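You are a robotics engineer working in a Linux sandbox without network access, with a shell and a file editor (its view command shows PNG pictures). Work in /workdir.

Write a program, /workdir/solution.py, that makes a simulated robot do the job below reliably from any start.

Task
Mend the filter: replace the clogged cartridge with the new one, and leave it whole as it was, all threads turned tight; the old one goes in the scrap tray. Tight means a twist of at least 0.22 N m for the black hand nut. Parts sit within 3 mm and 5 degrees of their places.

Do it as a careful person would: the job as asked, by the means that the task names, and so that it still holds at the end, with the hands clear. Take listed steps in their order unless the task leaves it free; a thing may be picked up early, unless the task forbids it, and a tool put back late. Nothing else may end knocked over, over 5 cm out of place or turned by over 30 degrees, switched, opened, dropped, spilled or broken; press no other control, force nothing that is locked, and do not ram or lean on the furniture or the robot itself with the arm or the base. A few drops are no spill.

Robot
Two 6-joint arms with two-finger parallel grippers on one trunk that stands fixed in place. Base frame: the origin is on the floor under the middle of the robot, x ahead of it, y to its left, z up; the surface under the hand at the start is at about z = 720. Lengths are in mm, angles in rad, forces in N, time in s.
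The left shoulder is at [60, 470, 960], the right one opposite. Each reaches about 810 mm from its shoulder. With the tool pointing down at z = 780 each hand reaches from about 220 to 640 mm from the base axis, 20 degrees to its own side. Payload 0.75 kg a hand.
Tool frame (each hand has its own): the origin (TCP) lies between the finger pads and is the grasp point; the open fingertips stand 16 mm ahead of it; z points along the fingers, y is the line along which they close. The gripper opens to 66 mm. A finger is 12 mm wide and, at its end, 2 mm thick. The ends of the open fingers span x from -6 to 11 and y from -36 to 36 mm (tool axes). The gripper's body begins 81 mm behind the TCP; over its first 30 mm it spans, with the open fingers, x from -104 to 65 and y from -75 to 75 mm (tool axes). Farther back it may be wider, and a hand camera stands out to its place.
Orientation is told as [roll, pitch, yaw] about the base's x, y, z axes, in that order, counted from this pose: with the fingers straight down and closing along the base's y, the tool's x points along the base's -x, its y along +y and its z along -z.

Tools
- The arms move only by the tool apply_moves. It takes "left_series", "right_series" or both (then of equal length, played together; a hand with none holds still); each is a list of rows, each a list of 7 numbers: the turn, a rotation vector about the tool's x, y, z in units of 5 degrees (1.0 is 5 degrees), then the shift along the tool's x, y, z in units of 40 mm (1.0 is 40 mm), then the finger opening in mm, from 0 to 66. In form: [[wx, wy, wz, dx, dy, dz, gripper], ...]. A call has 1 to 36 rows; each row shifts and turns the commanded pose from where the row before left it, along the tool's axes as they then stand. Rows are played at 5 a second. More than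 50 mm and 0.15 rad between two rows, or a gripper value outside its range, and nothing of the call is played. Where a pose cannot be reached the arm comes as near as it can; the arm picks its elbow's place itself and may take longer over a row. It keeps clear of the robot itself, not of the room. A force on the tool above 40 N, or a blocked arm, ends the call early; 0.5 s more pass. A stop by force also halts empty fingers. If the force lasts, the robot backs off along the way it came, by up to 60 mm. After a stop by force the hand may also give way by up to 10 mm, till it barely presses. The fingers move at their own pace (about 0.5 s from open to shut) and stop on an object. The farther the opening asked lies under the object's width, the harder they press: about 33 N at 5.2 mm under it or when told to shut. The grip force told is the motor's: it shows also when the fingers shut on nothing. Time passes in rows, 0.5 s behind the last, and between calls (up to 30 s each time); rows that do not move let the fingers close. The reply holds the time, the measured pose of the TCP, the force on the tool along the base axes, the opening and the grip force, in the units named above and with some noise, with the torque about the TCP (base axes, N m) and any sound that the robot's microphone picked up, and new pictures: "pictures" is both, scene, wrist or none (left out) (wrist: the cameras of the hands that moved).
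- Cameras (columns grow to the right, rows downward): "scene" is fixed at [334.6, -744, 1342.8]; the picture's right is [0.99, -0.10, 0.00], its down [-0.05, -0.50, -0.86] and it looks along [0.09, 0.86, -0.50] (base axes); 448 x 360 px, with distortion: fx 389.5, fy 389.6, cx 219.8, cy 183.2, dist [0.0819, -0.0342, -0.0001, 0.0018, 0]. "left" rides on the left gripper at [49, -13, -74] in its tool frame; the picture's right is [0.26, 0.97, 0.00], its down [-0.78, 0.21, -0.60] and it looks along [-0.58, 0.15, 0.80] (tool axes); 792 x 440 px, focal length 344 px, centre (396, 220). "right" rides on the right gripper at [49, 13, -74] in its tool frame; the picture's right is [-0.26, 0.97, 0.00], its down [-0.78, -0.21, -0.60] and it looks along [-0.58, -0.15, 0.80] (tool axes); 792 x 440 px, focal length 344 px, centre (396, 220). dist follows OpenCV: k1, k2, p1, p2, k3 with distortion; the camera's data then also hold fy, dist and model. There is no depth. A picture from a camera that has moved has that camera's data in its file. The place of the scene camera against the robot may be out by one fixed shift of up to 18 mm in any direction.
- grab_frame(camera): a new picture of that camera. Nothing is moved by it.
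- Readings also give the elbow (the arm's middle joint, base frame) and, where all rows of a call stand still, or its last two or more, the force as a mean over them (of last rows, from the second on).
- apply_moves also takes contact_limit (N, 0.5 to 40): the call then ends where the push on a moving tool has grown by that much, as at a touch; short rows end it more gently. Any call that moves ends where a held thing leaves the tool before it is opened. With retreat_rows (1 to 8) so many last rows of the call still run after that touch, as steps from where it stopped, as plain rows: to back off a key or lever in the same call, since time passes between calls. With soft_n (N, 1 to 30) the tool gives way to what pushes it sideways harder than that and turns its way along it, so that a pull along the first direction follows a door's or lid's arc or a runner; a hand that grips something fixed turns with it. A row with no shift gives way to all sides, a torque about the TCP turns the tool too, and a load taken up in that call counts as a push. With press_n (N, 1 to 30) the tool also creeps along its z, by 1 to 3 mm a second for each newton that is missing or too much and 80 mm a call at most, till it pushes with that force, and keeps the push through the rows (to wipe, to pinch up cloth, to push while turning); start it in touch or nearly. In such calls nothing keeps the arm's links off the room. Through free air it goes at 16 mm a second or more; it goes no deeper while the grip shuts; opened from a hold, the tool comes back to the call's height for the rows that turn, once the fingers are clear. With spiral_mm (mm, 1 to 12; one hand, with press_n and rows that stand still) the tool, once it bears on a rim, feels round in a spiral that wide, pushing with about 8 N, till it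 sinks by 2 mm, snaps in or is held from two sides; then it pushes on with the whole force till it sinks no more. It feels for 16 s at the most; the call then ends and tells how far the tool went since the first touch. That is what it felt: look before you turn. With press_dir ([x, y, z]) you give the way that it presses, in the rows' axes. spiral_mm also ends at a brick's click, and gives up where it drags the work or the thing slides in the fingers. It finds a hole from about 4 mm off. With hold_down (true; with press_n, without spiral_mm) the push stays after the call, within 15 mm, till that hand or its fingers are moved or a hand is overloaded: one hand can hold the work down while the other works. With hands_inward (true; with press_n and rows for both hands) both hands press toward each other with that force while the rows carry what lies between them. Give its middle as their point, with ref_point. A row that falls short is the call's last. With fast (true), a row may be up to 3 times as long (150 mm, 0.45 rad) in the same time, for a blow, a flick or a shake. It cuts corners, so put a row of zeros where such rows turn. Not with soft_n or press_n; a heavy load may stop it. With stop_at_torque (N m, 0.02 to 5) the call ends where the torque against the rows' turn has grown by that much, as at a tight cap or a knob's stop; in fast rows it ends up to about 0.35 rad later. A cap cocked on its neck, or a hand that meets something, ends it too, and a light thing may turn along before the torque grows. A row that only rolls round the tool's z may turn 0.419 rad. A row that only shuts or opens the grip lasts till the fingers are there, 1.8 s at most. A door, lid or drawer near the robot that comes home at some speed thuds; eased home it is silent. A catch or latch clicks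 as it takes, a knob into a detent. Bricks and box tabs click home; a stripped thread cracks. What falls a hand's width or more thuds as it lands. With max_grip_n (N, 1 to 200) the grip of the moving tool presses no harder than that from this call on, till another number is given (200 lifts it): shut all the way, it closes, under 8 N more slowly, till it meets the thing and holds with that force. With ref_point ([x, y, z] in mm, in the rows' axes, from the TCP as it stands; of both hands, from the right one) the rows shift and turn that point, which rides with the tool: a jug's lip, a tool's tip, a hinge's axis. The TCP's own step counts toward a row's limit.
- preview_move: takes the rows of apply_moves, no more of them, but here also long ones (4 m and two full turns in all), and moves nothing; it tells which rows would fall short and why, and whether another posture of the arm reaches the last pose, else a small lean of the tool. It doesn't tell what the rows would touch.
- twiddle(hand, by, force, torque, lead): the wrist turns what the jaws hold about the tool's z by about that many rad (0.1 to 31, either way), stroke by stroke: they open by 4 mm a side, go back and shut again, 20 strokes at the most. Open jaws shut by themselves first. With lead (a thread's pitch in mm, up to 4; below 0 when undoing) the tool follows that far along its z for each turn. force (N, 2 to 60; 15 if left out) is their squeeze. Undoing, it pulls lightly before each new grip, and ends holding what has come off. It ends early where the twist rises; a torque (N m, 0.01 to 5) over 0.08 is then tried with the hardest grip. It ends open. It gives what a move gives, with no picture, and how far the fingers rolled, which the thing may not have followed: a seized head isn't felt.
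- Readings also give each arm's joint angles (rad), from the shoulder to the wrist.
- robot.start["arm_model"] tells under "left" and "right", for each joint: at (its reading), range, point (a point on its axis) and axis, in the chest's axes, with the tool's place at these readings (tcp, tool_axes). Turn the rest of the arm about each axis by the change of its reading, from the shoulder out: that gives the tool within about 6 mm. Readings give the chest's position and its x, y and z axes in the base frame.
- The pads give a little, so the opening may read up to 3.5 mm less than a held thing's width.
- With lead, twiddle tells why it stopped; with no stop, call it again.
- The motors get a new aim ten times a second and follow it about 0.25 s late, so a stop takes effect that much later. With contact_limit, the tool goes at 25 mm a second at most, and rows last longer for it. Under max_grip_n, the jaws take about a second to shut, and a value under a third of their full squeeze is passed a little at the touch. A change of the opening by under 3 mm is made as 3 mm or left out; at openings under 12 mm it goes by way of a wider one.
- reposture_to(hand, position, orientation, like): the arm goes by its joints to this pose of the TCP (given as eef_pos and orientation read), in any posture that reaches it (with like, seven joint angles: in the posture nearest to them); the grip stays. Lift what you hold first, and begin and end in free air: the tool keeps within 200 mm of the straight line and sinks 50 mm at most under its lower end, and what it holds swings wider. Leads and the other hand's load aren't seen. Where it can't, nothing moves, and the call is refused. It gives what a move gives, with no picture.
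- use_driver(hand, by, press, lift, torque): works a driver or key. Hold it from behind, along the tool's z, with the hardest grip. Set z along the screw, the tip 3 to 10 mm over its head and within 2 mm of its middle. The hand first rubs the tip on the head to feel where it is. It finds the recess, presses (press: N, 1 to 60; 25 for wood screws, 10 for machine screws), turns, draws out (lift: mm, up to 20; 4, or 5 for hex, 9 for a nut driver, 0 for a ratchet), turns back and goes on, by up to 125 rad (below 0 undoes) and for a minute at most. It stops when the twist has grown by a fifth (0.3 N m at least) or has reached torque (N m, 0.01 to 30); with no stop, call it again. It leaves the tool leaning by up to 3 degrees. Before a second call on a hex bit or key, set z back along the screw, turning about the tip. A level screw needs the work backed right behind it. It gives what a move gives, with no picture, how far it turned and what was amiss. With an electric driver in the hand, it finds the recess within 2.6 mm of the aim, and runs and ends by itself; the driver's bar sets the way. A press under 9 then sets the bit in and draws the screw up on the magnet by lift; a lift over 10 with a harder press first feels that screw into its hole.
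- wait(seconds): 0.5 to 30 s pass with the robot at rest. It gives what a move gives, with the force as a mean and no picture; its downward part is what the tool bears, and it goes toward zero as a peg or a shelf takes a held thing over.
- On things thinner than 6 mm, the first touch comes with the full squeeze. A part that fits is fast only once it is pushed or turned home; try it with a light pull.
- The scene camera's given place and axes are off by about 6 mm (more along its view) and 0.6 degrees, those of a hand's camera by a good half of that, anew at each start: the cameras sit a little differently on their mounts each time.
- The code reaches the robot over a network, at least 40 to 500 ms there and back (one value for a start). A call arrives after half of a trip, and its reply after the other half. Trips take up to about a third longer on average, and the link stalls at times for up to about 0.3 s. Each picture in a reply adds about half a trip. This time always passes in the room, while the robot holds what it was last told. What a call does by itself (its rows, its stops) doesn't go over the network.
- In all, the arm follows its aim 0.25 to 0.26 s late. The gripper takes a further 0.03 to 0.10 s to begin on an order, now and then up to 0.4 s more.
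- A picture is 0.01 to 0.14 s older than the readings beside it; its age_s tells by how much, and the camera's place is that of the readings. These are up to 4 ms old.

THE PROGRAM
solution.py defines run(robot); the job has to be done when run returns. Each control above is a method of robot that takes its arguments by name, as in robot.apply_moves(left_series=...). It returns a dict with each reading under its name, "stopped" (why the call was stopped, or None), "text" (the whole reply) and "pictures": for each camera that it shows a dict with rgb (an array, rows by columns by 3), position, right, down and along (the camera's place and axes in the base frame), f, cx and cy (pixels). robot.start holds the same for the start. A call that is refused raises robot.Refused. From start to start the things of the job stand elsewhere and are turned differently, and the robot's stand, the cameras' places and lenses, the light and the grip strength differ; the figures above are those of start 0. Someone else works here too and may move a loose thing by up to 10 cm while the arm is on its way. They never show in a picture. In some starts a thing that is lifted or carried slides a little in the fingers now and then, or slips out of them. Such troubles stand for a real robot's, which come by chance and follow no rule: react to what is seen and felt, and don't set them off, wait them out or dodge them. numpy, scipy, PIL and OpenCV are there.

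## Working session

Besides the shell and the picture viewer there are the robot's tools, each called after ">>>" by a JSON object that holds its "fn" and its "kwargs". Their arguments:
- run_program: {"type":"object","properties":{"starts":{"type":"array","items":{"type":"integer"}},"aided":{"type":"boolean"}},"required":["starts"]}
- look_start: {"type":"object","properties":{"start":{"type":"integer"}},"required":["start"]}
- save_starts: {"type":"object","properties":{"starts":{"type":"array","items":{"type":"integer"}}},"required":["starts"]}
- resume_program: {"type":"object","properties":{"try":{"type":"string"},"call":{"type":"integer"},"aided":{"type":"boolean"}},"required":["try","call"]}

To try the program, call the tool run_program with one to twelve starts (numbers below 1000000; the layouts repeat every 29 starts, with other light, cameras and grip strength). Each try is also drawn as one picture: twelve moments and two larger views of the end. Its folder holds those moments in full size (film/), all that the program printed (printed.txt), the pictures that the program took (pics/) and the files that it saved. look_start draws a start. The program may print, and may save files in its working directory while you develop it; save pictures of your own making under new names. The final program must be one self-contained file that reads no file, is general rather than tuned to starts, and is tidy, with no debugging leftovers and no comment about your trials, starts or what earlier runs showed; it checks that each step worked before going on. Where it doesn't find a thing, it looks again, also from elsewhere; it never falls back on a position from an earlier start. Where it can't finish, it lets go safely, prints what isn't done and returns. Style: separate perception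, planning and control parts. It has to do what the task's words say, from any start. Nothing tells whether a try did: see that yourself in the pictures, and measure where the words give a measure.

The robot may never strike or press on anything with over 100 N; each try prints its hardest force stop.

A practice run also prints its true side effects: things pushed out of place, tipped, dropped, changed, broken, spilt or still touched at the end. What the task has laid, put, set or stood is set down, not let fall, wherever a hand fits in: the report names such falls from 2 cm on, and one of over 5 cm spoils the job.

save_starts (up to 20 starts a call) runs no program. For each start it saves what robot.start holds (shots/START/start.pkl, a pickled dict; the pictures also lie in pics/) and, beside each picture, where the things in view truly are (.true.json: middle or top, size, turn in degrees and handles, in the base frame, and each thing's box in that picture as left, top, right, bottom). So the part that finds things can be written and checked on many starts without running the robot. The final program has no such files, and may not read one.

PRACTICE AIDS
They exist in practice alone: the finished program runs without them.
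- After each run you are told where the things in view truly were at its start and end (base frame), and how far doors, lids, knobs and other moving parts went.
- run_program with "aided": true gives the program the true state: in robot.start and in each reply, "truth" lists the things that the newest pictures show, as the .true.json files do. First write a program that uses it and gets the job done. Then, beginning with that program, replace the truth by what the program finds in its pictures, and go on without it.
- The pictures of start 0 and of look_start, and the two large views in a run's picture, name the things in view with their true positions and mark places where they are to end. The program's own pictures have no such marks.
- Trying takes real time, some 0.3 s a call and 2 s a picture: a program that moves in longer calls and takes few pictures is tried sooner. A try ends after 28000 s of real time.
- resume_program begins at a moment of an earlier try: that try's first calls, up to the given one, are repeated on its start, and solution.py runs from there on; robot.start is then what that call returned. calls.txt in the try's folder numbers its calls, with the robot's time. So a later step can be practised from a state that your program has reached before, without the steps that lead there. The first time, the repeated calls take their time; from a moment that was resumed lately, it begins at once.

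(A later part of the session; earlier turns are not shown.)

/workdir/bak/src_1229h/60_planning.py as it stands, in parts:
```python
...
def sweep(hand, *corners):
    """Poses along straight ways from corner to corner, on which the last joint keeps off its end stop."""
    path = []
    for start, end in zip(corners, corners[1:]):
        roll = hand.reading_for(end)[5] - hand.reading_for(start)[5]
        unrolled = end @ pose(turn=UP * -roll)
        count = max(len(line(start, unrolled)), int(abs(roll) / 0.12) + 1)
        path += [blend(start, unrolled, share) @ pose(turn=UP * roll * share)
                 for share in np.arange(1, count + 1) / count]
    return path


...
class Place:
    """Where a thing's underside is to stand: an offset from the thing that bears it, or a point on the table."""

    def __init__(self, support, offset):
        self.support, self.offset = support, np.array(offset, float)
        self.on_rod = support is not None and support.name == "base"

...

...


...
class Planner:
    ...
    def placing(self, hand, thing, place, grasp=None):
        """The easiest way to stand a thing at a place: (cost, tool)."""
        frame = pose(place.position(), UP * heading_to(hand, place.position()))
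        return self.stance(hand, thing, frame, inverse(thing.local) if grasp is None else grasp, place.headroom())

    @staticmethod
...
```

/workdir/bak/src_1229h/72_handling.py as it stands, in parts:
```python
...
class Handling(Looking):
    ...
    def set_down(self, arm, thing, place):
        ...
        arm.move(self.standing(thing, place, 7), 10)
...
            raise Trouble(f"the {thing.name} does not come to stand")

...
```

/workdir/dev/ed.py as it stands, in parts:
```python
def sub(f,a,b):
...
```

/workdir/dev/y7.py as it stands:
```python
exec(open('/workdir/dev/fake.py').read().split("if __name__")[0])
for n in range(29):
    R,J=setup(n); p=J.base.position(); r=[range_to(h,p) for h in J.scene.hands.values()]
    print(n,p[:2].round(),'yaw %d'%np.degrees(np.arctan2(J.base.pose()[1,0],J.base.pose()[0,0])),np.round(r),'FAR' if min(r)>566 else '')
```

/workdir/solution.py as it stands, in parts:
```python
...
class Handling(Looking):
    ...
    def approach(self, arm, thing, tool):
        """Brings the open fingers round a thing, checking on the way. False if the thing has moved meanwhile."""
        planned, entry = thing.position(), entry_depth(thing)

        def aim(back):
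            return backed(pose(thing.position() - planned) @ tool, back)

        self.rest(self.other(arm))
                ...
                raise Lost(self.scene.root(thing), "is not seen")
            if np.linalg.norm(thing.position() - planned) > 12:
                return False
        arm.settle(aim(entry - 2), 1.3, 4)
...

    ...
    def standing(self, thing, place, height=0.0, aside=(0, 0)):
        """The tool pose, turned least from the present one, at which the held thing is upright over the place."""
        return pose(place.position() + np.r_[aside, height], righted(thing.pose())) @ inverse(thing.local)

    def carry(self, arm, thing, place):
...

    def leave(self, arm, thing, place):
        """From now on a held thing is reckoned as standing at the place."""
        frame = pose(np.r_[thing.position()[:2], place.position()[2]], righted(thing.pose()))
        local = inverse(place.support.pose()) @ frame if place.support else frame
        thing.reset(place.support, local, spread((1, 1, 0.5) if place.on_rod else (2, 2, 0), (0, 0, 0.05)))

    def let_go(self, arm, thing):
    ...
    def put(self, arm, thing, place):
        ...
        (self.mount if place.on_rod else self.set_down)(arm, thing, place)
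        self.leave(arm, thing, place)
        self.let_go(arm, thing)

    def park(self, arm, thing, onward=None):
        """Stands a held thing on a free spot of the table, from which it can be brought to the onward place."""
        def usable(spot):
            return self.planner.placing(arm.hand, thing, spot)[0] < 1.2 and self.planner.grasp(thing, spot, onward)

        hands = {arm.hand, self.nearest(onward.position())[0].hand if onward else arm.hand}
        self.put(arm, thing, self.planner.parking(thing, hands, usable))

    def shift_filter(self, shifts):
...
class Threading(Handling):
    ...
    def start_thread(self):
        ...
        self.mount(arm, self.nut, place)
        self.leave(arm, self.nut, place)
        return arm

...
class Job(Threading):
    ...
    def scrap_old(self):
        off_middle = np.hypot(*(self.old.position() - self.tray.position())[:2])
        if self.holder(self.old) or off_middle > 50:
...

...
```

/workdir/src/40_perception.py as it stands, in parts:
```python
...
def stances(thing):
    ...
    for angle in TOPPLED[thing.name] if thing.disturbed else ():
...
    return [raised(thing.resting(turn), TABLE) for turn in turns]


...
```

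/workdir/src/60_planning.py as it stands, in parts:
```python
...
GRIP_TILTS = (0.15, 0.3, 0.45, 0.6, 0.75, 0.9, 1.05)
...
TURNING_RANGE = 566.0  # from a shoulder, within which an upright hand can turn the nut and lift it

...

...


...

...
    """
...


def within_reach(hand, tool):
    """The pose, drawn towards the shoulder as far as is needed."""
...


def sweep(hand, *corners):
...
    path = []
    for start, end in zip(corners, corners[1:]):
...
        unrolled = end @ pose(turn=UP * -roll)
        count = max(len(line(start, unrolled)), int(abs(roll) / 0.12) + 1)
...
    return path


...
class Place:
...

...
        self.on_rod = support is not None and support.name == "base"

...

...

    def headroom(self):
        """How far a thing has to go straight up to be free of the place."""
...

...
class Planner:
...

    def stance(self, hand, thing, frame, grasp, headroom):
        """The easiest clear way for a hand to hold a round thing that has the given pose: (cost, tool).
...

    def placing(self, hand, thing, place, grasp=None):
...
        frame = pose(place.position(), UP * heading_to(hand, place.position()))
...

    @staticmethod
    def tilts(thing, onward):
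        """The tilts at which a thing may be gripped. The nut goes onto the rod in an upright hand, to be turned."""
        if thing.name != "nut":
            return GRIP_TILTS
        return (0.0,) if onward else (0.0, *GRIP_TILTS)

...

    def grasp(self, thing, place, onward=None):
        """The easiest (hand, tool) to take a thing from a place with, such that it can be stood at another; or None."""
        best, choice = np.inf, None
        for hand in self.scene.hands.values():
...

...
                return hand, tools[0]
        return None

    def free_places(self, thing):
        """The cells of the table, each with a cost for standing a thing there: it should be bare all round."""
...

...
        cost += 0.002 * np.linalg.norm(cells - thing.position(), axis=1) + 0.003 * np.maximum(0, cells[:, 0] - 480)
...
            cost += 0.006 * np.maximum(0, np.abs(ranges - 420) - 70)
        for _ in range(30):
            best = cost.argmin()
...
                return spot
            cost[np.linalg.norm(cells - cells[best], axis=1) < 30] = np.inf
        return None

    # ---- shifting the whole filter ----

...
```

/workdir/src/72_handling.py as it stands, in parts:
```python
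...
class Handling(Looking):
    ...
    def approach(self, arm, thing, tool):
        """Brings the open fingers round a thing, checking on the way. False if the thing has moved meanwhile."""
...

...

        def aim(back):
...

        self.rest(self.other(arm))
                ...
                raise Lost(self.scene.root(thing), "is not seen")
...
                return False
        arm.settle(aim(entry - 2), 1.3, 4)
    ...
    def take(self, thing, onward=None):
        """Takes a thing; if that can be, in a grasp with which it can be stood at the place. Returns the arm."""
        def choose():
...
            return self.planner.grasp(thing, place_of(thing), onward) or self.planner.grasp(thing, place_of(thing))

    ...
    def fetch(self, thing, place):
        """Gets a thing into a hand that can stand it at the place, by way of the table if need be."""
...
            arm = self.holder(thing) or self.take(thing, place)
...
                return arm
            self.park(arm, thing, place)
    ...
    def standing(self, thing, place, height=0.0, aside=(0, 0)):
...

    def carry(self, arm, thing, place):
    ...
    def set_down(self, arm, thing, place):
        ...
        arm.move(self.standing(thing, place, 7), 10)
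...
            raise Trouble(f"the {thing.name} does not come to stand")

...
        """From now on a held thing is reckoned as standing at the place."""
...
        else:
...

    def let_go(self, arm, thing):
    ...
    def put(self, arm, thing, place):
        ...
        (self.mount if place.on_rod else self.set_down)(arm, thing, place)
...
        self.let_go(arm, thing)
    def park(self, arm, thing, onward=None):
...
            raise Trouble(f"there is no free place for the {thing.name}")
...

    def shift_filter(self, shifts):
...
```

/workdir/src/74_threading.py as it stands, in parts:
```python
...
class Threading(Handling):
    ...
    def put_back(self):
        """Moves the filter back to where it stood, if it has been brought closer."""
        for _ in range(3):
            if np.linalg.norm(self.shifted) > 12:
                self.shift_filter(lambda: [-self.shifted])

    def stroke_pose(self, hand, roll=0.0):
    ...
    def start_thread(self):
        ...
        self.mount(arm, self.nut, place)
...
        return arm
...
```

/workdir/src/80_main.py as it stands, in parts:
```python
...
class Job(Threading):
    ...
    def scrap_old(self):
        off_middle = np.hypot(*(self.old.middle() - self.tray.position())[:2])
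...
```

View /workdir/dev/m.png

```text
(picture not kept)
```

```bash
cd /workdir && export OMP_NUM_THREADS=1 && grep -c "depth = 2 if other" src/40_perception.py && python3 - <<'E'
exec(open('/workdir/dev/ed.py').read())
sub('40','''        spins = np.arange(3 if angle == np.pi else 24) * np.pi / 9
        turns += [rot(UP * 0.75 * spin) @ rot([0, angle, 0]) @ rot(UP * (spin if angle < np.pi else 0)) for spin in spins]
''','''        turns += [rot(UP * k * np.pi / 12) @ rot([0, angle, 0]) @ rot(UP * k * np.pi / 9 * np.sin(angle))
                  for k in range(4 if angle == np.pi else 24)]
''')
sub('60','''TURNING_RANGE =''','''TIPPING_TILTS = (-0.75, -0.6, -0.45, -0.3, -0.15, 0.0, 0.15, 0.3, 0.45, 0.6, 0.75)
TURNING_RANGE =''')
sub('60','''def within_reach(hand, tool):''','''def grip_angle(grasp):
    """The tilt that the hand has in a grasp (its pose in the thing's frame) while the thing is upright."""
    return np.pi - lean(grasp)


def release_lean(thing, grasp):
    """The least lean at which a thing can be put down without the hand meeting the table.

    A nut that is upside down has to be stood up in stages, by way of the leans near which it rests.
    """
    most_tilt, leans = (0.87, (0.0, 1.0, 1.75)) if thing.name == "nut" else (1.35, (0.0,))
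    return next((angle for angle in leans if grip_angle(grasp) - angle <= most_tilt), lean(thing.pose()))


def within_reach(hand, tool):''')
sub('60','''    """Poses along straight ways from corner to corner, on which the last joint keeps off its end stop."""
    path = []
    for start, end in zip(corners, corners[1:]):
        roll = hand.reading_for(end)[5] - hand.reading_for(start)[5]
        unrolled = end @ pose(turn=UP * -roll)
        count = max(len(line(start, unrolled)), int(abs(roll) / 0.12) + 1)
        path += [blend(start, unrolled, share) @ pose(turn=UP * roll * share)
                 for share in np.arange(1, count + 1) / count]
    return path
''','''    """Poses from corner to corner: on straight ways, with the last joint kept off its stop, or else by the joints."""
    path = []
    for start, end in zip(corners, corners[1:]):
        first, last = hand.reading_for(start), hand.reading_for(end)
        roll = last[5] - first[5]
        unrolled = end @ pose(turn=UP * -roll)
        count = max(len(line(start, unrolled)), int(abs(roll) / 0.12) + 1)
        leg = [blend(start, unrolled, share) @ pose(turn=UP * roll * share) for share in np.linspace(0, 1, count + 1)]
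        if not reachable(hand, *leg, slack=0.05):
            leg = [hand.pose_at(joints) for joints in np.linspace(first, last, 2 * count + 1)]
        path += leg[1:]
    return path
''')
sub('60','''    """Where a thing's underside is to stand: an offset from the thing that bears it, or a point on the table."""

    def __init__(self, support, offset):
        self.support, self.offset = support, np.array(offset, float)
''','''    """Where a thing is to rest, and at what lean: an offset from the thing that bears it, or a point on the table."""

    def __init__(self, support, offset, leaning=0.0):
        self.support, self.offset, self.leaning = support, np.array(offset, float), leaning
''')
sub('60','''    def headroom(self):''','''    def posture(self, thing, grasp):
        """A held thing's pose against an upright frame at the place; it leans so that the hand is raised."""
        turns = [rot(grasp[:3, 1] * side * self.leaning) for side in (1, -1)]
        return thing.resting(min(turns, key=lambda turn: turn[2] @ grasp[:3, 2]))

    def headroom(self):''')
sub('60','''        """The easiest way to stand a thing at a place: (cost, tool)."""
        frame = pose(place.position(), UP * heading_to(hand, place.position()))
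        return self.stance(hand, thing, frame, inverse(thing.local) if grasp is None else grasp, place.headroom())
''','''        """The easiest way to have a thing at a place, as it is held or in a given grasp: (cost, tool)."""
        frame = pose(place.position(), UP * heading_to(hand, place.position()))
        grasp = inverse(thing.local) if grasp is None else grasp
        return self.stance(hand, thing, frame, place.posture(thing, grasp) @ grasp, place.headroom())
''')
sub('60','''    def grasp(self, thing, place, onward=None):''','''    def suits(self, hand, thing, place):
        """Whether a thing can be stood at a place as it is held."""
        return (grip_angle(inverse(thing.local)) < max(self.tilts(thing, place)) + 0.12
                and self.placing(hand, thing, place)[1] is not None)

    def grasp(self, thing, place, onward=None):''')
sub('60','''    def free_places(self, thing):''','''    def tipping(self, thing):
        """The easiest (hand, tool) to take a toppled thing with, to put it down as upright as can be; or None."""
        frame, hands, options = thing.pose(), list(self.scene.hands.values()), []
        centre, count = apply(frame, UP * GRIP_HEIGHT[thing.name]), 12 if lean(frame) > 2.6 else 2
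        headings = bearing((0, 0), frame[:3, 2]) + np.arange(count) * 2 * np.pi / count
        for hand, heading, tilt in product(hands, headings, TIPPING_TILTS):
            tool = tool_pose(centre, heading, tilt)
            tips = min(apply(tool, part.points)[:, 2].min() for part in hand_parts(66.0)[2:])
            tool = backed(tool, max(0.0, TABLE + 4 - tips) / np.cos(tilt))
            grasp, tools = inverse(frame) @ tool, [tool, backed(tool, entry_depth(thing)), raised(tool, 45)]
            leaning = release_lean(thing, grasp)
            cost = max(awkwardness(hand, one) for one in tools) + tilt ** 2 + (grip_angle(grasp) - leaning) ** 2
            if leaning < lean(frame) - 0.3 and cost < np.inf:
                options.append((cost + leaning, hand, tools, grasp))
        for _, hand, tools, grasp in sorted(options, key=lambda option: option[0]):
            if self.clearance(hand, tools, [thing, *hands], 66.0) > 6 and self.parking(hand, thing, grasp=grasp):
                return hand, tools[0]
        return None

    def free_places(self, thing):''')
s=open('src/60_planning.py').read()
a=s.index('    def parking(self'); b=s.index('    # ---- shifting the whole')
s=s[:a]+'''    def parking(self, hand, thing, onward=None, grasp=None):
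        """The best free place for a hand to put a thing down, from which it can be brought to another; or None."""
        grasp, (cells, cost) = inverse(thing.local) if grasp is None else grasp, self.free_places(thing)
        cost += 0.002 * np.linalg.norm(cells - thing.position(), axis=1) + 0.003 * np.maximum(0, cells[:, 0] - 480)
        next_hand = min(self.scene.hands.values(), key=lambda one: range_to(one, onward.position())) if onward else hand
        for one in {hand, next_hand}:
            ranges = np.linalg.norm(cells[:, :2] - SHOULDER[one.name][:2], axis=1)
            cost += 0.006 * np.maximum(0, np.abs(ranges - 420) - 70)
        for _ in range(30):
            best = cost.argmin()
            spot = Place(None, cells[best], release_lean(thing, grasp))
            if (cost[best] < np.inf and self.placing(hand, thing, spot, grasp)[0] < 1.2
                    and self.grasp(thing, Place(None, cells[best]), onward)):
                return spot
            cost[np.linalg.norm(cells - cells[best], axis=1) < 30] = np.inf
        return None

'''+s[b:]
open('src/60_planning.py','w').write(s)
# handling
sub('72','''        planned, entry = thing.position(), entry_depth(thing)

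        def aim(back):
            return backed(pose(thing.position() - planned) @ tool, back)
''','''        planned, entry, centre = thing.pose(), entry_depth(thing), UP * GRIP_HEIGHT[thing.name]

        def shift():
            return apply(thing.pose(), centre) - apply(planned, centre)

        def aim(back):
            return backed(pose(shift()) @ tool, back)
''')
sub('72','''            if np.linalg.norm(thing.position() - planned) > 12:
''','''            if np.linalg.norm(shift()) > 12 or lean(inverse(planned) @ thing.pose()) > 0.12:
''')
sub('72','''        def choose():
            return self.planner.grasp(thing, place_of(thing), onward) or''','''        def choose():
            if thing.toppled():
                return self.planner.tipping(thing)
            return self.planner.grasp(thing, place_of(thing), onward) or''')
sub('72','''        for _ in range(3):
            arm = self.holder(thing) or self.take(thing, place)
            if self.planner.placing(arm.hand, thing, place)[1] is not None:
''','''        for _ in range(6):
            arm = self.holder(thing) or self.take(thing, place)
            if self.planner.suits(arm.hand, thing, place):
''')
sub('72','''        """The tool pose, turned least from the present one, at which the held thing is upright over the place."""
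        return pose(place.position() + np.r_[aside, height], righted(thing.pose())) @ inverse(thing.local)
''','''        """The tool pose, turned least from the present one, that has the held thing in its posture over the place."""
        posture = place.posture(thing, inverse(thing.local))
        frame = pose(place.position() + np.r_[aside, height], righted(thing.pose() @ inverse(posture)))
        return frame @ posture @ inverse(thing.local)
''')
sub('72','''        if not arm.lower(self.standing(thing, place, -20), 20) or thing.position()[2] - place.position()[2] > 14:
''','''        if not arm.lower(self.standing(thing, place, -20), 20) or arm.error(self.standing(thing, place))[2] > 14:
''')
sub('72','''        frame = pose(np.r_[thing.position()[:2], place.position()[2]], righted(thing.pose()))
        local = inverse(place.support.pose()) @ frame if place.support else frame
        thing.reset(place.support, local, spread((1, 1, 0.5) if place.on_rod else (2, 2, 0), (0, 0, 0.05)))
''','''        frame = self.standing(thing, place) @ thing.local
        frame[:2, 3] = thing.position()[:2]
        if place.support:
            sigma = spread((1, 1, 0.5) if place.on_rod else (2, 2, 0), (0, 0, 0.05))
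            thing.reset(place.support, inverse(place.support.pose()) @ frame, sigma)
        else:
            thing.reset(None, frame)
            thing.loosen_on_table(2, 0.05)
        thing.disturbed &= place.support is None
''')
sub('72','''        """Stands a held thing on a free spot of the table, from which it can be brought to the onward place."""
        def usable(spot):
            return self.planner.placing(arm.hand, thing, spot)[0] < 1.2 and self.planner.grasp(thing, spot, onward)

        hands = {arm.hand, self.nearest(onward.position())[0].hand if onward else arm.hand}
        self.put(arm, thing, self.planner.parking(thing, hands, usable))
''','''        """Puts a held thing on a free spot of the table, from which it can be brought to the onward place."""
        spot = self.planner.parking(arm.hand, thing, onward) or self.planner.parking(arm.hand, thing)
        if spot is None:
            raise Trouble(f"there is no free place for the {thing.name}")
        self.put(arm, thing, spot)
''')
sub('72','def leave(self, arm, thing, place):','def leave(self, thing, place):')
sub('72','self.leave(arm, thing, place)','self.leave(thing, place)')
sub('74','self.leave(arm, self.nut, place)','self.leave(self.nut, place)')
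sub('80','np.hypot(*(self.old.position() - self.tray.position())[:2])','np.hypot(*(self.old.middle() - self.tray.position())[:2])')
E
cat dev/fake.py | cut -c1-240
```

```text
1
exec(open('/workdir/dev/core.py').read())
import traceback
def truth(n):
    T={}
    for f in glob.glob(f'/workdir/shots/{n}/pics/*.true.json'):
        for t in json.load(open(f))['things']: T[t['name']]=t
    return T
class Fake:
    class Refused(Exception): pass
    def __init__(s,n):
        s.start=pickle.load(open(f'/workdir/shots/{n}/start.pkl','rb')); s.T={h:reading(s.start,h) for h in HANDS}; s.gap=dict(left=66,right=66); s.n=0; s.rows=0; s.trace=[]
    def reply(s):
        s.n+=1; d=dict(stopped=None)
        for h in HANDS:
            d[h+'_eef_pos']=s.T[h][:3,3]; d[h+'_orientation']=Rotation.from_matrix(s.T[h][:3,:3]@FINGERS_DOWN).as_euler('xyz'); d[h+'_finger_gap']=s.gap[h]; d[h+'_joint angles']=[0]*7; d[h+'_wrist_torque']=np.array([0,0,getattr(s,'tw',0.)])
        return d
    def reposture_to(s,**k): return s.reply()
    def apply_moves(s,**k):
        for h in HANDS:
            for r in k.get(h+'_series',[]):
                s.T[h]=s.T[h]@pose(np.array(r[3:6])*40,np.array(r[:3])*np.radians(5)); s.rows+=1; s.trace.append((h,s.T[h]))
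                if r[6]>0: s.gap[h]=r[6]
        rl=sum(r[2] for h in HANDS for r in k.get(h+'_series',[]))*np.radians(5); s.tw=1. if 0.05<rl<0.21 else 0.
        d=s.reply()
        if k.get('stop_at_torque')==0.12 and s.J.nut_height()<1.5: d['stopped']='torque'
        return d
Arm.commanded=lambda s,j,lead=0,push=0: pose(SHOULDER[s.side])@forward(j)[0]
Arm.learn=lambda *a:None
def lower(s,tool,step=4.5):
    h=-12 if step==4.5 else 0
    ld=s.rig.scene.load(s.hand)
    if ld is None: h=-15
    elif apply(tool@ld.local,[0,0,0])[2]<TABLE: h=-20
    s.move(raised(tool,-h)); return h<0
Arm.lower=lower
def grip(s,arm,thing):
    s.rig.robot.gap[arm.side]=WIDTH[thing.name]; arm.fingers(0)
    if not (thing is s.nut and thing.parent and s.log and s.log[-1].startswith('nut')): s.log.append('%s %s%.2f'%(thing.name[:3],arm.side[0],lean(arm.hand.pose())))
Handling.grip=grip
_lg=Handling.let_go
def lg(s,arm,thing):
    s.log.append('->%s'%('(%d,%d)'%tuple(thing.position()[:2]) if not thing.parent else thing.parent.name)); _lg(s,arm,thing)
Handling.let_go=lg
def look(s,arm,seek=()):
    for t in s.scene.things.values(): t.known=True
    s.looks+=1; return list(s.scene.things.values())
Looking.look=look
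_la=Looking.look_at
def la(s,arm,*a,**k):
    r=_la(s,arm,*a,**k)
    if not r: s.log.append('NOVIEW-'+arm.side[0])
    return r
Looking.look_at=la
_sl=Planner.shifting
def sl(s,shifts):
    r=_sl(s,shifts); print('   slide',r and (r[0].name,round(lean(r[1]),2),r[0].reading_for(r[1]).round(2).tolist(),r[2])); return r
Planner.shifting=sl
Looking.calibrate=lambda s:[(a.synchronise(),a.move(REST[a.side])) for a in s.arms.values()]
def setup(n):
    R=Fake(n); J=Job(R); T=truth(n); J.log=[]; J.looks=0; R.J=J
    b=T['water filter base']; y=np.radians(b['yaw']); J.base.reset(None,pose(np.array(b['centre'])-rot(UP*y)@[43.3,9,77],UP*y),spread(0,0))
    J.new.reset(None,pose(np.r_[T['new cartridge']['centre'][:2],TABLE]),spread(0,0))
    t=T['filter scrap']; J.tray.reset(None,pose(np.r_[t['top'][:2],TABLE],UP*np.radians(t['yaw'])),spread(0,0))
    c=J.scene.cells; J.scene.bare=(c[...,0]>285)&(c[...,0]<640)&(c[...,1]>-480)&(c[...,1]<380)
    return R,J
if __name__=='__main__':
  for n in map(int,sys.argv[1:]):
    try:
        R,J=setup(n); t0=time.time(); J.mend(); print(n,' '.join(J.log),'| calls',R.n,'rows',R.rows,'looks',J.looks,'cpu %.0f'%(time.time()-t0),flush=True)
    except Exception: print(n,J.log); traceback.print_exc()
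```

```bash
cd /workdir && export OMP_NUM_THREADS=1 && python3 - <<'E'
s=open('dev/fake.py').read()
a=s.index('def lower(s'); b=s.index('Arm.lower=lower')
s=s[:a]+'''def lower(s,tool,due,step=4.5):
    s.move(raised(tool,max(due,0))); return due>0
'''+s[b:]
s=s.replace("s.log.append('->%s'%('(%d,%d)'%tuple(thing.position()[:2])","s.log.append('->%s'%('(%d,%d,l%.1f,t%.2f)'%(*thing.position()[:2],lean(thing.pose()),np.pi-lean(arm.hand.pose()))").replace("lean(arm.hand.pose())))\nHandling.grip","np.pi-lean(arm.hand.pose())))\nHandling.grip")
open('dev/fake.py','w').write(s)
open('dev/fake2.py','w').write('''exec(open('/workdir/dev/fake.py').read().split("if __name__")[0])
rng=np.random.default_rng(int(sys.argv[1]))
for k in range(int(sys.argv[2])):
    n=int(rng.choice([0,2,3,4,6,7,8,9,10,12,13,14,16,17,19,20,21,23,24,25,26,27,28])); R,J=setup(n); J.calibrate(); J.look(None)
    t=[J.nut,J.nut,J.nut,J.new,J.housing][k%5]; ang=TOPPLED[t.name][k%5 if t is J.nut else 0]
    J.old.reset(J.tray,pose(UP*4))
    if t is not J.new: J.new.reset(J.base,pose(UP*34))
    for o in (J.housing,J.nut):
        if o is t or o is J.nut or t is J.new:
            o.reset(None,pose((900,900,720)))
    for o in (J.housing,J.nut,J.new):
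        if o.parent is None and (o is t or o.position()[0]>800):
            cells,cost=J.planner.free_places(o); ok=np.flatnonzero((cost<np.inf)&(np.linalg.norm(cells-J.base.position(),axis=1)<330)&(cells[:,0]<560)); c=cells[rng.choice(ok)]
            o.reset(None,pose(c)@o.resting(rot(UP*rng.uniform(0,6.28))@rot([0,ang if o is t else 0,0])))
    t0=time.time(); p=t.middle(); h=np.degrees(bearing((0,0),t.pose()[:3,2]))
    try: J.fetch(t,J.seat(t)); r='ok'
    except Trouble as e: r='FAIL %s'%e
    print(n,t.name[:3],'%.1f'%ang,p[:2].round(),'h%d'%h,r,' '.join(J.log),'cpu %.0f'%(time.time()-t0),flush=True)
''')
E
(python3 dev/fake2.py 1 15 > /tmp/f1.txt 2>&1 &  python3 dev/fake.py 0 5 8 11 22 25 > /tmp/f2.txt 2>&1; wait); cut -c1-260 /tmp/f1.txt /tmp/f2.txt
```

```text
13 nut 1.0 [ 500. -200.] h-18 ok nut r0.30 ->(480,-380,l0.0,t0.70) nut r0.00 cpu 1
0 nut 1.6 [ 440. -380.] h-18 ok nut r0.30 ->(409,-376,l1.0,t0.27) nut r0.45 ->(410,-380,l0.0,t0.55) nut r0.00 cpu 1
7 nut 3.1 [ 330. -180.] h152 FAIL the nut cannot be reached nut r0.60 ->(392,-218,l1.7,t0.79) nut r0.15 ->(398,-213,l1.0,t0.60) cpu 11
8 new 1.6 [ 540. -300.] h-88 ok new r0.75 cpu 0
25 hou 1.6 [ 470. -190.] h118 FAIL the housing cannot be reached  cpu 0
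24 nut 1.0 [ 450. -240.] h48 FAIL the place for the nut cannot be reached nut r0.45 ->(440,-250,l0.0,t0.55) nut r0.00 ->(439,-249,l0.0,t0.00) nut r0.00 ->(439,-249,l0.0,t0.00) nut r0.00 ->(439,-249,l0.0,t0.00) nut r0.00 ->(440,-249,l0.0,t0.00) nut r0.00 ->(440
13 nut 1.6 [ 490. -300.] h73 ok nut r0.30 ->(469,-382,l1.0,t0.27) nut r0.45 ->(470,-379,l0.0,t0.55) nut r0.00 cpu 1
12 nut 3.1 [530. -70.] h-90 ok nut r0.60 ->(368,-34,l1.7,t0.79) nut r0.30 ->(373,-48,l1.0,t0.45) nut r0.15 ->(379,-40,l0.0,t0.85) nut r0.00 cpu 1
8 new 1.6 [380.  40.] h-99 ok new r0.45 cpu 0
28 hou 1.6 [ 410. -210.] h99 FAIL the housing cannot be reached  cpu 0
9 nut 1.0 [340. 220.] h-174 ok nut l0.30 ->(330,30,l0.0,t0.70) nut r0.00 cpu 6
8 nut 1.6 [ 500. -400.] h-135 ok nut r0.15 ->(410,-380,l1.0,t0.42) nut r0.15 ->(399,-379,l0.0,t0.85) nut r0.00 cpu 5
13 nut 3.1 [340. -40.] h-139 FAIL the right hand has no free way  cpu 0
23 new 1.6 [ 450. -170.] h22 FAIL the new cartridge cannot be reached  cpu 0
13 hou 1.6 [ 510. -110.] h-53 FAIL the housing cannot be reached  cpu 0
The filter is mended.
0 nut r0.00 ->(399,-359,l0.0,t0.01) hou r0.15 ->(539,-380,l0.0,t0.15) old r0.15 ->(379,49,l0.0,t0.15) old l0.15 ->tray new r0.15 ->base hou r0.15 ->base nut r0.00 ->base | calls 223 rows 1618 looks 93 cpu 4
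   slide ('left', np.float64(2.69), [-0.79, 0.87, 1.06, 0.47, 1.08, -1.39], array([-30.5,  23.3,   0. ]))
   slide ('left', np.float64(2.69), [-0.8, 0.74, 1.32, 0.51, 0.97, -1.47], array([ 30.5, -23.3,  -0. ]))
The filter is mended.
5 bas l0.45 ->(495,137,l0.0,t0.45) nut l0.00 ->(380,280,l0.0,t0.01) hou l0.15 ->(340,70,l0.0,t0.15) old l0.15 ->tray new l0.45 ->base hou l0.15 ->base nut l0.00 ->base bas l0.45 ->(526,114,l0.0,t0.45) | calls 227 rows 1621 looks 93 cpu 3
The filter is mended.
8 nut r0.00 ->(399,-379,l0.0,t0.01) hou r0.15 ->(549,-389,l0.0,t0.15) old l0.90 ->tray new r0.30 ->base hou r0.15 ->base nut r0.00 ->base | calls 210 rows 1542 looks 87 cpu 4
   slide ('left', np.float64(2.69), [-1.03, 0.81, 1.17, 0.49, 1.04, -1.42], array([-14.9,  18.3,   0. ]))
   slide ('left', np.float64(2.69), [-1.04, 0.74, 1.32, 0.51, 0.97, -1.47], array([ 14.9, -18.3,  -0. ]))
The filter is mended.
11 bas l0.45 ->(404,44,l0.0,t0.45) nut l0.00 ->(380,240,l0.0,t0.01) hou l0.15 ->(359,319,l0.0,t0.15) old l0.15 ->tray new r0.45 ->base hou l0.15 ->base nut l0.00 ->base bas l0.45 ->(419,25,l0.0,t0.45) | calls 228 rows 1613 looks 93 cpu 4
   slide ('left', np.float64(2.69), [-0.97, 0.86, 1.09, 0.48, 1.07, -1.39], array([-23.6,  25.7,   0. ]))
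   slide ('left', np.float64(2.69), [-0.98, 0.74, 1.32, 0.51, 0.97, -1.47], array([ 23.6, -25.7,  -0. ]))
The filter is mended.
22 bas l0.45 ->(430,66,l0.0,t0.45) nut l0.00 ->(379,260,l0.0,t0.01) hou l0.15 ->(340,189,l0.0,t0.15) old l0.15 ->tray new l0.15 ->base hou l0.15 ->base nut l0.00 ->base bas l0.45 ->(454,40,l0.0,t0.45) | calls 227 rows 1557 looks 93 cpu 3
The filter is mended.
25 nut r0.00 ->(479,-290,l0.0,t0.01) hou r0.15 ->(390,-380,l0.0,t0.15) old l0.60 ->tray new r0.30 ->base hou r0.15 ->base nut r0.00 ->base | calls 209 rows 1471 looks 87 cpu 3
```

```bash
cd /workdir && export OMP_NUM_THREADS=1 && cat > dev/fake3.py <<'E'
src=open('/workdir/dev/fake2.py').read()
src=src.replace("    t0=time.time(); p=","    if k not in map(int,sys.argv[3:]): continue\n    t0=time.time(); p=")
pre,post=src.split("rng=",1)
exec(pre)
_cl=Planner.clearance; _pk=Planner.parking; _tp=Planner.tipping
def tp(s,thing):
    L=[]
    def cl(s,h,tools,ig=(),gap=None):
        r=_cl(s,h,tools,ig,gap)
        if sys._getframe(1).f_code.co_name=='tipping': L.append('%s t%.2f c%.0f'%(h.name[0],np.pi-lean(tools[0]),r))
        return r
    def pk(s,*a,**k): r=_pk(s,*a,**k); L.append('P%d'%bool(r)); return r
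    Planner.clearance,Planner.parking=cl,pk
    r=_tp(s,thing); Planner.clearance,Planner.parking=_cl,_pk
    print('  tipping',thing.middle(),'h%d'%np.degrees(bearing((0,0),thing.pose()[:3,2])),L[:24],r and r[0].reading_for(r[1]).round(2).tolist(),[(o.name[:3],o.position()[:2].round().tolist()) for o in s.scene.things.values() if not o.parent] if not r else ''); return r
Planner.tipping=tp
_ro=Planner.route
def ro(s,h,goal,margin=25.):
    r=_ro(s,h,goal,margin)
    if r is None: print('  no route',h.reading_for(h.pose()).round(2).tolist(),h.reading_for(goal).round(2).tolist(),s.clearance(h,[h.pose()]),s.clearance(h,[goal]),reachable(h,goal))
    return r
Planner.route=ro
exec("rng="+post)
E
python3 dev/fake3.py 1 15 2 4 5 9 12 13 14 2>&1 | cut -c1-420
```

```text
  tipping [ 330. -180.  733.] h152 ['r t0.60 c-4', 'r t0.60 c-41', 'r t0.60 c16', 'P1'] [0.64, 0.88, 1.43, 0.33, 1.36, 0.44] 
  tipping [ 380.  -220.   740.5] h-172 ['r t0.15 c16', 'P1'] [0.72, 0.54, 2.01, -0.18, 0.47, 0.73] 
  tipping [ 390.  -220.   735.5] h-142 ['r t0.15 c16', 'P0'] None [('bas', [405.0, 50.0]), ('nut', [399.0, -213.0]), ('tra', [510.0, 240.0])]
7 nut 3.1 [ 330. -180.] h152 FAIL the nut cannot be reached nut r0.60 ->(392,-218,l1.7,t0.79) nut r0.15 ->(398,-213,l1.0,t0.60) cpu 7
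  tipping [ 470.  -190.   749.8] h118 ['r t0.75 c-59', 'r t0.60 c-59', 'r t0.75 c-59', 'r t0.45 c-55', 'r t0.60 c-50', 'r t0.45 c-30', 'r t0.30 c-45', 'r t0.30 c-12'] None [('bas', [392.0, -69.0]), ('hou', [498.0, -242.0]), ('nut', [520.0, -120.0]), ('tra', [560.0, 140.0])]
25 hou 1.6 [ 470. -190.] h118 FAIL the housing cannot be reached  cpu 0
  tipping [ 450.  -240.   735.5] h48 ['r t0.45 c20', 'P1'] [0.59, 1.0, 1.1, -0.11, 1.48, -0.22] 
24 nut 1.0 [ 450. -240.] h48 FAIL the place for the nut cannot be reached nut r0.45 ->(440,-250,l0.0,t0.55) nut r0.00 ->(439,-249,l0.0,t0.00) nut r0.00 ->(439,-249,l0.0,t0.00) nut r0.00 ->(439,-249,l0.0,t0.00) nut r0.00 ->(440,-249,l0.0,t0.00) nut r0.00 ->(440,-249,l0.0,t0.00) cpu 14
  tipping [ 410.  -210.   749.8] h99 ['r t0.75 c-59', 'r t0.60 c-47', 'r t0.45 c-35', 'r t0.75 c-33', 'r t0.60 c-17', 'r t0.45 c-9', 'r t0.30 c-18', 'r t0.30 c-6'] None [('bas', [348.0, 6.0]), ('hou', [420.0, -268.0]), ('nut', [480.0, -30.0]), ('tra', [560.0, 190.0])]
28 hou 1.6 [ 410. -210.] h99 FAIL the housing cannot be reached  cpu 0
  tipping [340. -40. 733.] h-139 ['r t0.60 c10', 'P1'] [0.78, 1.08, 1.0, 0.54, 1.39, 0.93] 
  no route [0.62, -0.47, 2.03, -0.0, 1.37, 0.0] [0.69, 1.05, 0.76, 0.51, 1.65, 0.99] 168.53094791213448 26.565389825654904 True
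13 nut 3.1 [340. -40.] h-139 FAIL the right hand has no free way  cpu 0
  tipping [ 450.  -170.   741.9] h22 [] None [('bas', [341.0, 17.0]), ('hou', [340.0, 230.0]), ('nut', [510.0, -90.0]), ('new', [404.0, -189.0]), ('tra', [510.0, 240.0])]
23 new 1.6 [ 450. -170.] h22 FAIL the new cartridge cannot be reached  cpu 0
  tipping [ 510.  -110.   749.8] h-53 [] None [('bas', [370.0, -190.0]), ('hou', [475.0, -63.0]), ('nut', [510.0, -400.0]), ('tra', [460.0, 140.0])]
13 hou 1.6 [ 510. -110.] h-53 FAIL the housing cannot be reached  cpu 0
```

```bash
cd /workdir && export OMP_NUM_THREADS=1 && python3 - <<'E'
exec(open('/workdir/dev/ed.py').read())
s=open('src/60_planning.py').read()
a=s.index('def release_lean'); b=s.index('def sweep(')
s=s[:a]+'''def release_lean(thing, grasp):
    """The least lean at which a thing can be put down without the hand meeting the table.

    A toppled thing may have to be stood up in stages, by way of the leans near which it rests.
    """
    most_tilt, leans = (0.87, (0.0, 1.0, 1.75)) if thing.name == "nut" else (1.35, (0.0, 1.57))
    return next((angle for angle in leans if grip_angle(grasp) - angle <= most_tilt), np.pi)


def within_reach(hand, tool):
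    """The pose, drawn towards the shoulder as far as is needed; if that does not help, with the joints held back."""
    for distance in range(0, 240, 12):
        nearer = pose(rot(UP * heading_to(hand, tool[:3, 3])) @ [-distance, 0, 0]) @ tool
        if reachable(hand, nearer):
            return nearer
    return hand.pose_at(np.clip(hand.reading_for(tool), JOINT_RANGE[0] + 0.01, JOINT_RANGE[1] - 0.01))


'''+s[b:]
a=s.index('    def stance(self'); b=s.index('    @staticmethod\n    def tilts')
s=s[:a]+'''    def placing(self, hand, thing, place, grasp=None):
        """The easiest clear way to have a round thing at a place, as it is held or in a given grasp: (cost, tool).

        A thing that is left leaning should point away from the shoulder; so it is easiest to tip up further.
        """
        grasp = inverse(thing.local) if grasp is None else grasp
        spot, posture, options = place.position(), place.posture(thing, grasp), []
        for angle in np.arange(36) * np.pi / 18:
            tool = pose(spot, UP * (heading_to(hand, spot) + angle)) @ posture @ grasp
            if abs(tool[2, 1]) < 0.25 and reachable(hand, tool):
                tools = [tool, backed(tool, entry_depth(thing))] + [raised(tool, place.headroom() / k) for k in (2, 1)]
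                outward = rot(UP * angle)[0] @ posture[:3, 2]
                options.append((max(awkwardness(hand, one) for one in tools) + abs(tool[2, 1]) - outward / 2, tools))
        on_spot = [other for other in self.scene.things.values()
                   if other.name in SEATS and other.parent and np.hypot(*(other.position() - spot)[:2]) < 10]
        for cost, tools in sorted(options, key=lambda option: option[0]):
            if cost < np.inf and self.clearance(hand, tools, [thing, *on_spot, *self.scene.hands.values()], 66.0) > 10:
                return cost, tools[0]
        return np.inf, None

'''+s[b:]
open('src/60_planning.py','w').write(s)
sub('60','if leaning < lean(frame) - 0.3 and cost < np.inf:\n                options.append((cost + leaning,','if leaning < lean(frame) + 0.3 and cost < np.inf:\n                options.append((cost + 2 * leaning,')
sub('60','''    def tipping(self, thing):''','''    def relaying(self, thing, onward):
        """The (hand, tool) to take a thing with, to put it where it can be taken anew for the onward place; or None."""
        for tilt, hand in product(self.tilts(thing, None), self.scene.hands.values()):
            grasp = tool_pose(UP * GRIP_HEIGHT[thing.name], 0, tilt)
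            tool = self.placing(hand, thing, place_of(thing), grasp)[1]
            if tool is not None and self.parking(hand, thing, onward, grasp):
                return hand, tool
        return None

    def tipping(self, thing):''')
sub('72','or self.planner.grasp(thing, place_of(thing))','or self.planner.relaying(thing, onward)')
E
(python3 dev/fake2.py 1 25 > /tmp/f1.txt 2>&1 &  python3 dev/fake2.py 2 25 > /tmp/f2.txt 2>&1; wait); cat /tmp/f1.txt /tmp/f2.txt | sed 's/->([-0-9]*,[-0-9]*,/>(/g; s/nut r/r/g; s/nut l/l/g' | cut -c1-170
```

```text
13 nut 1.0 [ 500. -200.] h-18 ok r0.30 >(l0.0,t0.70) r0.00 cpu 1
0 nut 1.6 [ 440. -380.] h-18 ok r0.75 >(l0.0,t0.82) r0.00 cpu 1
7 nut 3.1 [ 330. -180.] h152 FAIL the nut cannot be reached r0.60 >(l1.7,t0.79) r0.15 >(l1.0,t0.60) r0.45 >(l0.0,t0.55) cpu 29
8 new 1.6 [ 540. -300.] h-88 ok new r0.75 cpu 0
25 hou 1.6 [ 470. -190.] h118 ok hou r0.30 >(l1.6,t0.30) hou r0.30 >(l0.0,t1.27) hou r0.15 cpu 2
24 nut 1.0 [ 450. -240.] h48 FAIL the nut cannot be reached r0.45 >(l0.0,t0.55) cpu 23
13 nut 1.6 [ 490. -300.] h73 ok r0.30 >(l1.0,t0.27) r0.45 >(l0.0,t0.55) r0.00 cpu 1
12 nut 3.1 [530. -70.] h-90 ok r0.60 >(l1.7,t0.79) r0.15 >(l1.0,t0.60) r0.15 >(l0.0,t0.85) r0.00 cpu 1
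8 new 1.6 [380.  40.] h-99 ok new r0.45 cpu 0
28 hou 1.6 [ 410. -210.] h99 ok hou r0.00 >(l1.6,t0.00) hou r0.60 cpu 1
9 nut 1.0 [340. 220.] h-174 ok l0.30 >(l0.0,t0.70) r0.00 cpu 7
8 nut 1.6 [ 500. -400.] h-135 ok r0.75 >(l0.0,t0.82) r0.00 cpu 1
13 nut 3.1 [340. -40.] h-139 FAIL the right hand has no free way  cpu 0
23 new 1.6 [ 450. -170.] h22 ok new r0.00 >(l1.6,t0.00) new r0.60 cpu 1
13 hou 1.6 [ 510. -110.] h-53 ok hou r0.00 >(l1.6,t0.00) hou l0.60 cpu 1
17 nut 1.0 [ 480. -330.] h-176 ok r0.30 >(l0.0,t0.70) r0.00 cpu 1
25 nut 1.6 [340.  40.] h-89 FAIL the nut cannot be reached l0.15 >(l1.0,t0.72) l0.30 >(l0.0,t0.70) cpu 21
14 nut 3.1 [ 450. -420.] h-65 ok r0.75 >(l1.7,t0.64) r0.30 >(l1.0,t0.45) r0.45 >(l0.0,t0.55) r0.00 cpu 1
4 new 1.6 [ 520. -100.] h68 FAIL the place for the new cartridge cannot be reached new r0.30 >(l1.6,t0.30) new r0.30 >(l1.6,t0.30) new r0.15 >(l1.6,t0.15) new r0.15 >(l1.
24 hou 1.6 [ 470. -160.] h-52 ok hou r0.75 cpu 0
25 nut 1.0 [330. 180.] h169 FAIL the nut cannot be reached l0.30 >(l0.0,t0.70) cpu 20
19 nut 1.6 [ 480. -260.] h2 ok r0.30 >(l1.0,t0.27) r0.45 >(l0.0,t0.55) r0.00 cpu 1
25 nut 3.1 [500.   0.] h-100 FAIL the nut cannot be reached l0.45 >(l3.1,t0.45) l0.60 >(l1.7,t0.79) l0.30 >(l1.0,t0.45) l0.45 >(l0.0,t0.55) cpu 28
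12 new 1.6 [ 460. -390.] h-70 ok new r0.75 cpu 0
28 hou 1.6 [440. 300.] h54 ok hou l0.75 cpu 0
25 nut 1.0 [ 540. -300.] h107 ok r0.45 >(l0.0,t0.55) r0.00 cpu 1
12 nut 1.6 [430.  30.] h33 ok l0.15 >(l1.0,t0.72) r0.30 >(l0.0,t0.70) r0.00 cpu 1
9 nut 3.1 [520.  30.] h-97 FAIL the place for the nut cannot be reached l0.60 >(l1.7,t0.79) l0.15 >(l1.0,t0.60) l0.15 >(l1.0,t0.15) l0.00 >(l1.0,t0.00) l0.00 >(l1.0,t0.00
28 new 1.6 [ 520. -150.] h-157 FAIL the new cartridge cannot be reached  cpu 0
7 hou 1.6 [ 350. -230.] h155 ok hou r0.75 cpu 0
20 nut 1.0 [ 530. -230.] h-11 ok r0.15 >(l0.0,t0.85) r0.00 cpu 1
19 nut 1.6 [420. 180.] h140 FAIL the nut cannot be reached l0.30 >(l1.0,t0.27) l0.45 >(l0.0,t0.55) cpu 21
20 nut 3.1 [ 440. -300.] h124 ok r0.60 >(l1.7,t0.79) r0.15 >(l1.0,t0.60) r0.15 >(l0.0,t0.85) r0.00 cpu 2
6 new 1.6 [330. 320.] h-27 ok new l0.00 >(l1.6,t0.00) new l0.45 cpu 1
9 hou 1.6 [ 440. -340.] h-110 ok hou r0.75 cpu 0
13 nut 1.0 [ 420. -400.] h72 ok r0.45 >(l0.0,t0.55) r0.00 cpu 1
13 nut 1.6 [460. -10.] h-115 ok r0.30 >(l1.0,t0.27) r0.45 >(l0.0,t0.55) r0.00 cpu 1
14 nut 3.1 [540. -20.] h-128 ok r0.60 >(l1.7,t0.79) r0.30 >(l1.0,t0.45) r0.45 >(l0.0,t0.55) r0.00 cpu 2
13 new 1.6 [ 490. -160.] h157 FAIL the new cartridge cannot be reached  cpu 0
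14 hou 1.6 [540.   0.] h-139 ok hou r0.45 cpu 0
25 nut 1.0 [ 360. -350.] h121 ok r0.15 >(l0.0,t0.85) r0.00 cpu 1
20 nut 1.6 [540. 230.] h77 ok l0.75 >(l0.0,t0.82) l0.00 cpu 1
16 nut 3.1 [ 520. -210.] h13 FAIL the nut cannot be reached r0.60 >(l1.7,t0.79) r0.30 >(l1.0,t0.45) r0.30 >(l0.0,t0.70) cpu 27
3 new 1.6 [ 420. -260.] h138 ok new r0.15 >(l1.6,t0.15) new r0.45 cpu 1
25 hou 1.6 [540.   0.] h-146 FAIL the housing cannot be reached  cpu 0
24 nut 1.0 [ 470. -160.] h70 FAIL the nut cannot be reached r0.30 >(l1.0,t0.30) r0.30 >(l0.0,t0.70) cpu 27
28 nut 1.6 [ 400. -240.] h65 ok r0.00 >(l1.0,t0.57) r0.45 >(l0.0,t0.55) r0.00 cpu 1
24 nut 3.1 [500. -60.] h40 FAIL the nut cannot be reached r0.75 >(l1.7,t0.64) r0.30 >(l1.0,t0.45) r0.30 >(l0.0,t0.70) cpu 30
3 new 1.6 [ 530. -280.] h175 ok new r0.00 >(l1.6,t0.00) new r0.00 >(l1.6,t0.00) new r0.00 >(l1.6,t0.00) new r0.30 >(l0.0,t1.27) new r0.15 cpu 3
19 hou 1.6 [460.  50.] h-178 FAIL the housing cannot be reached  cpu 0
```

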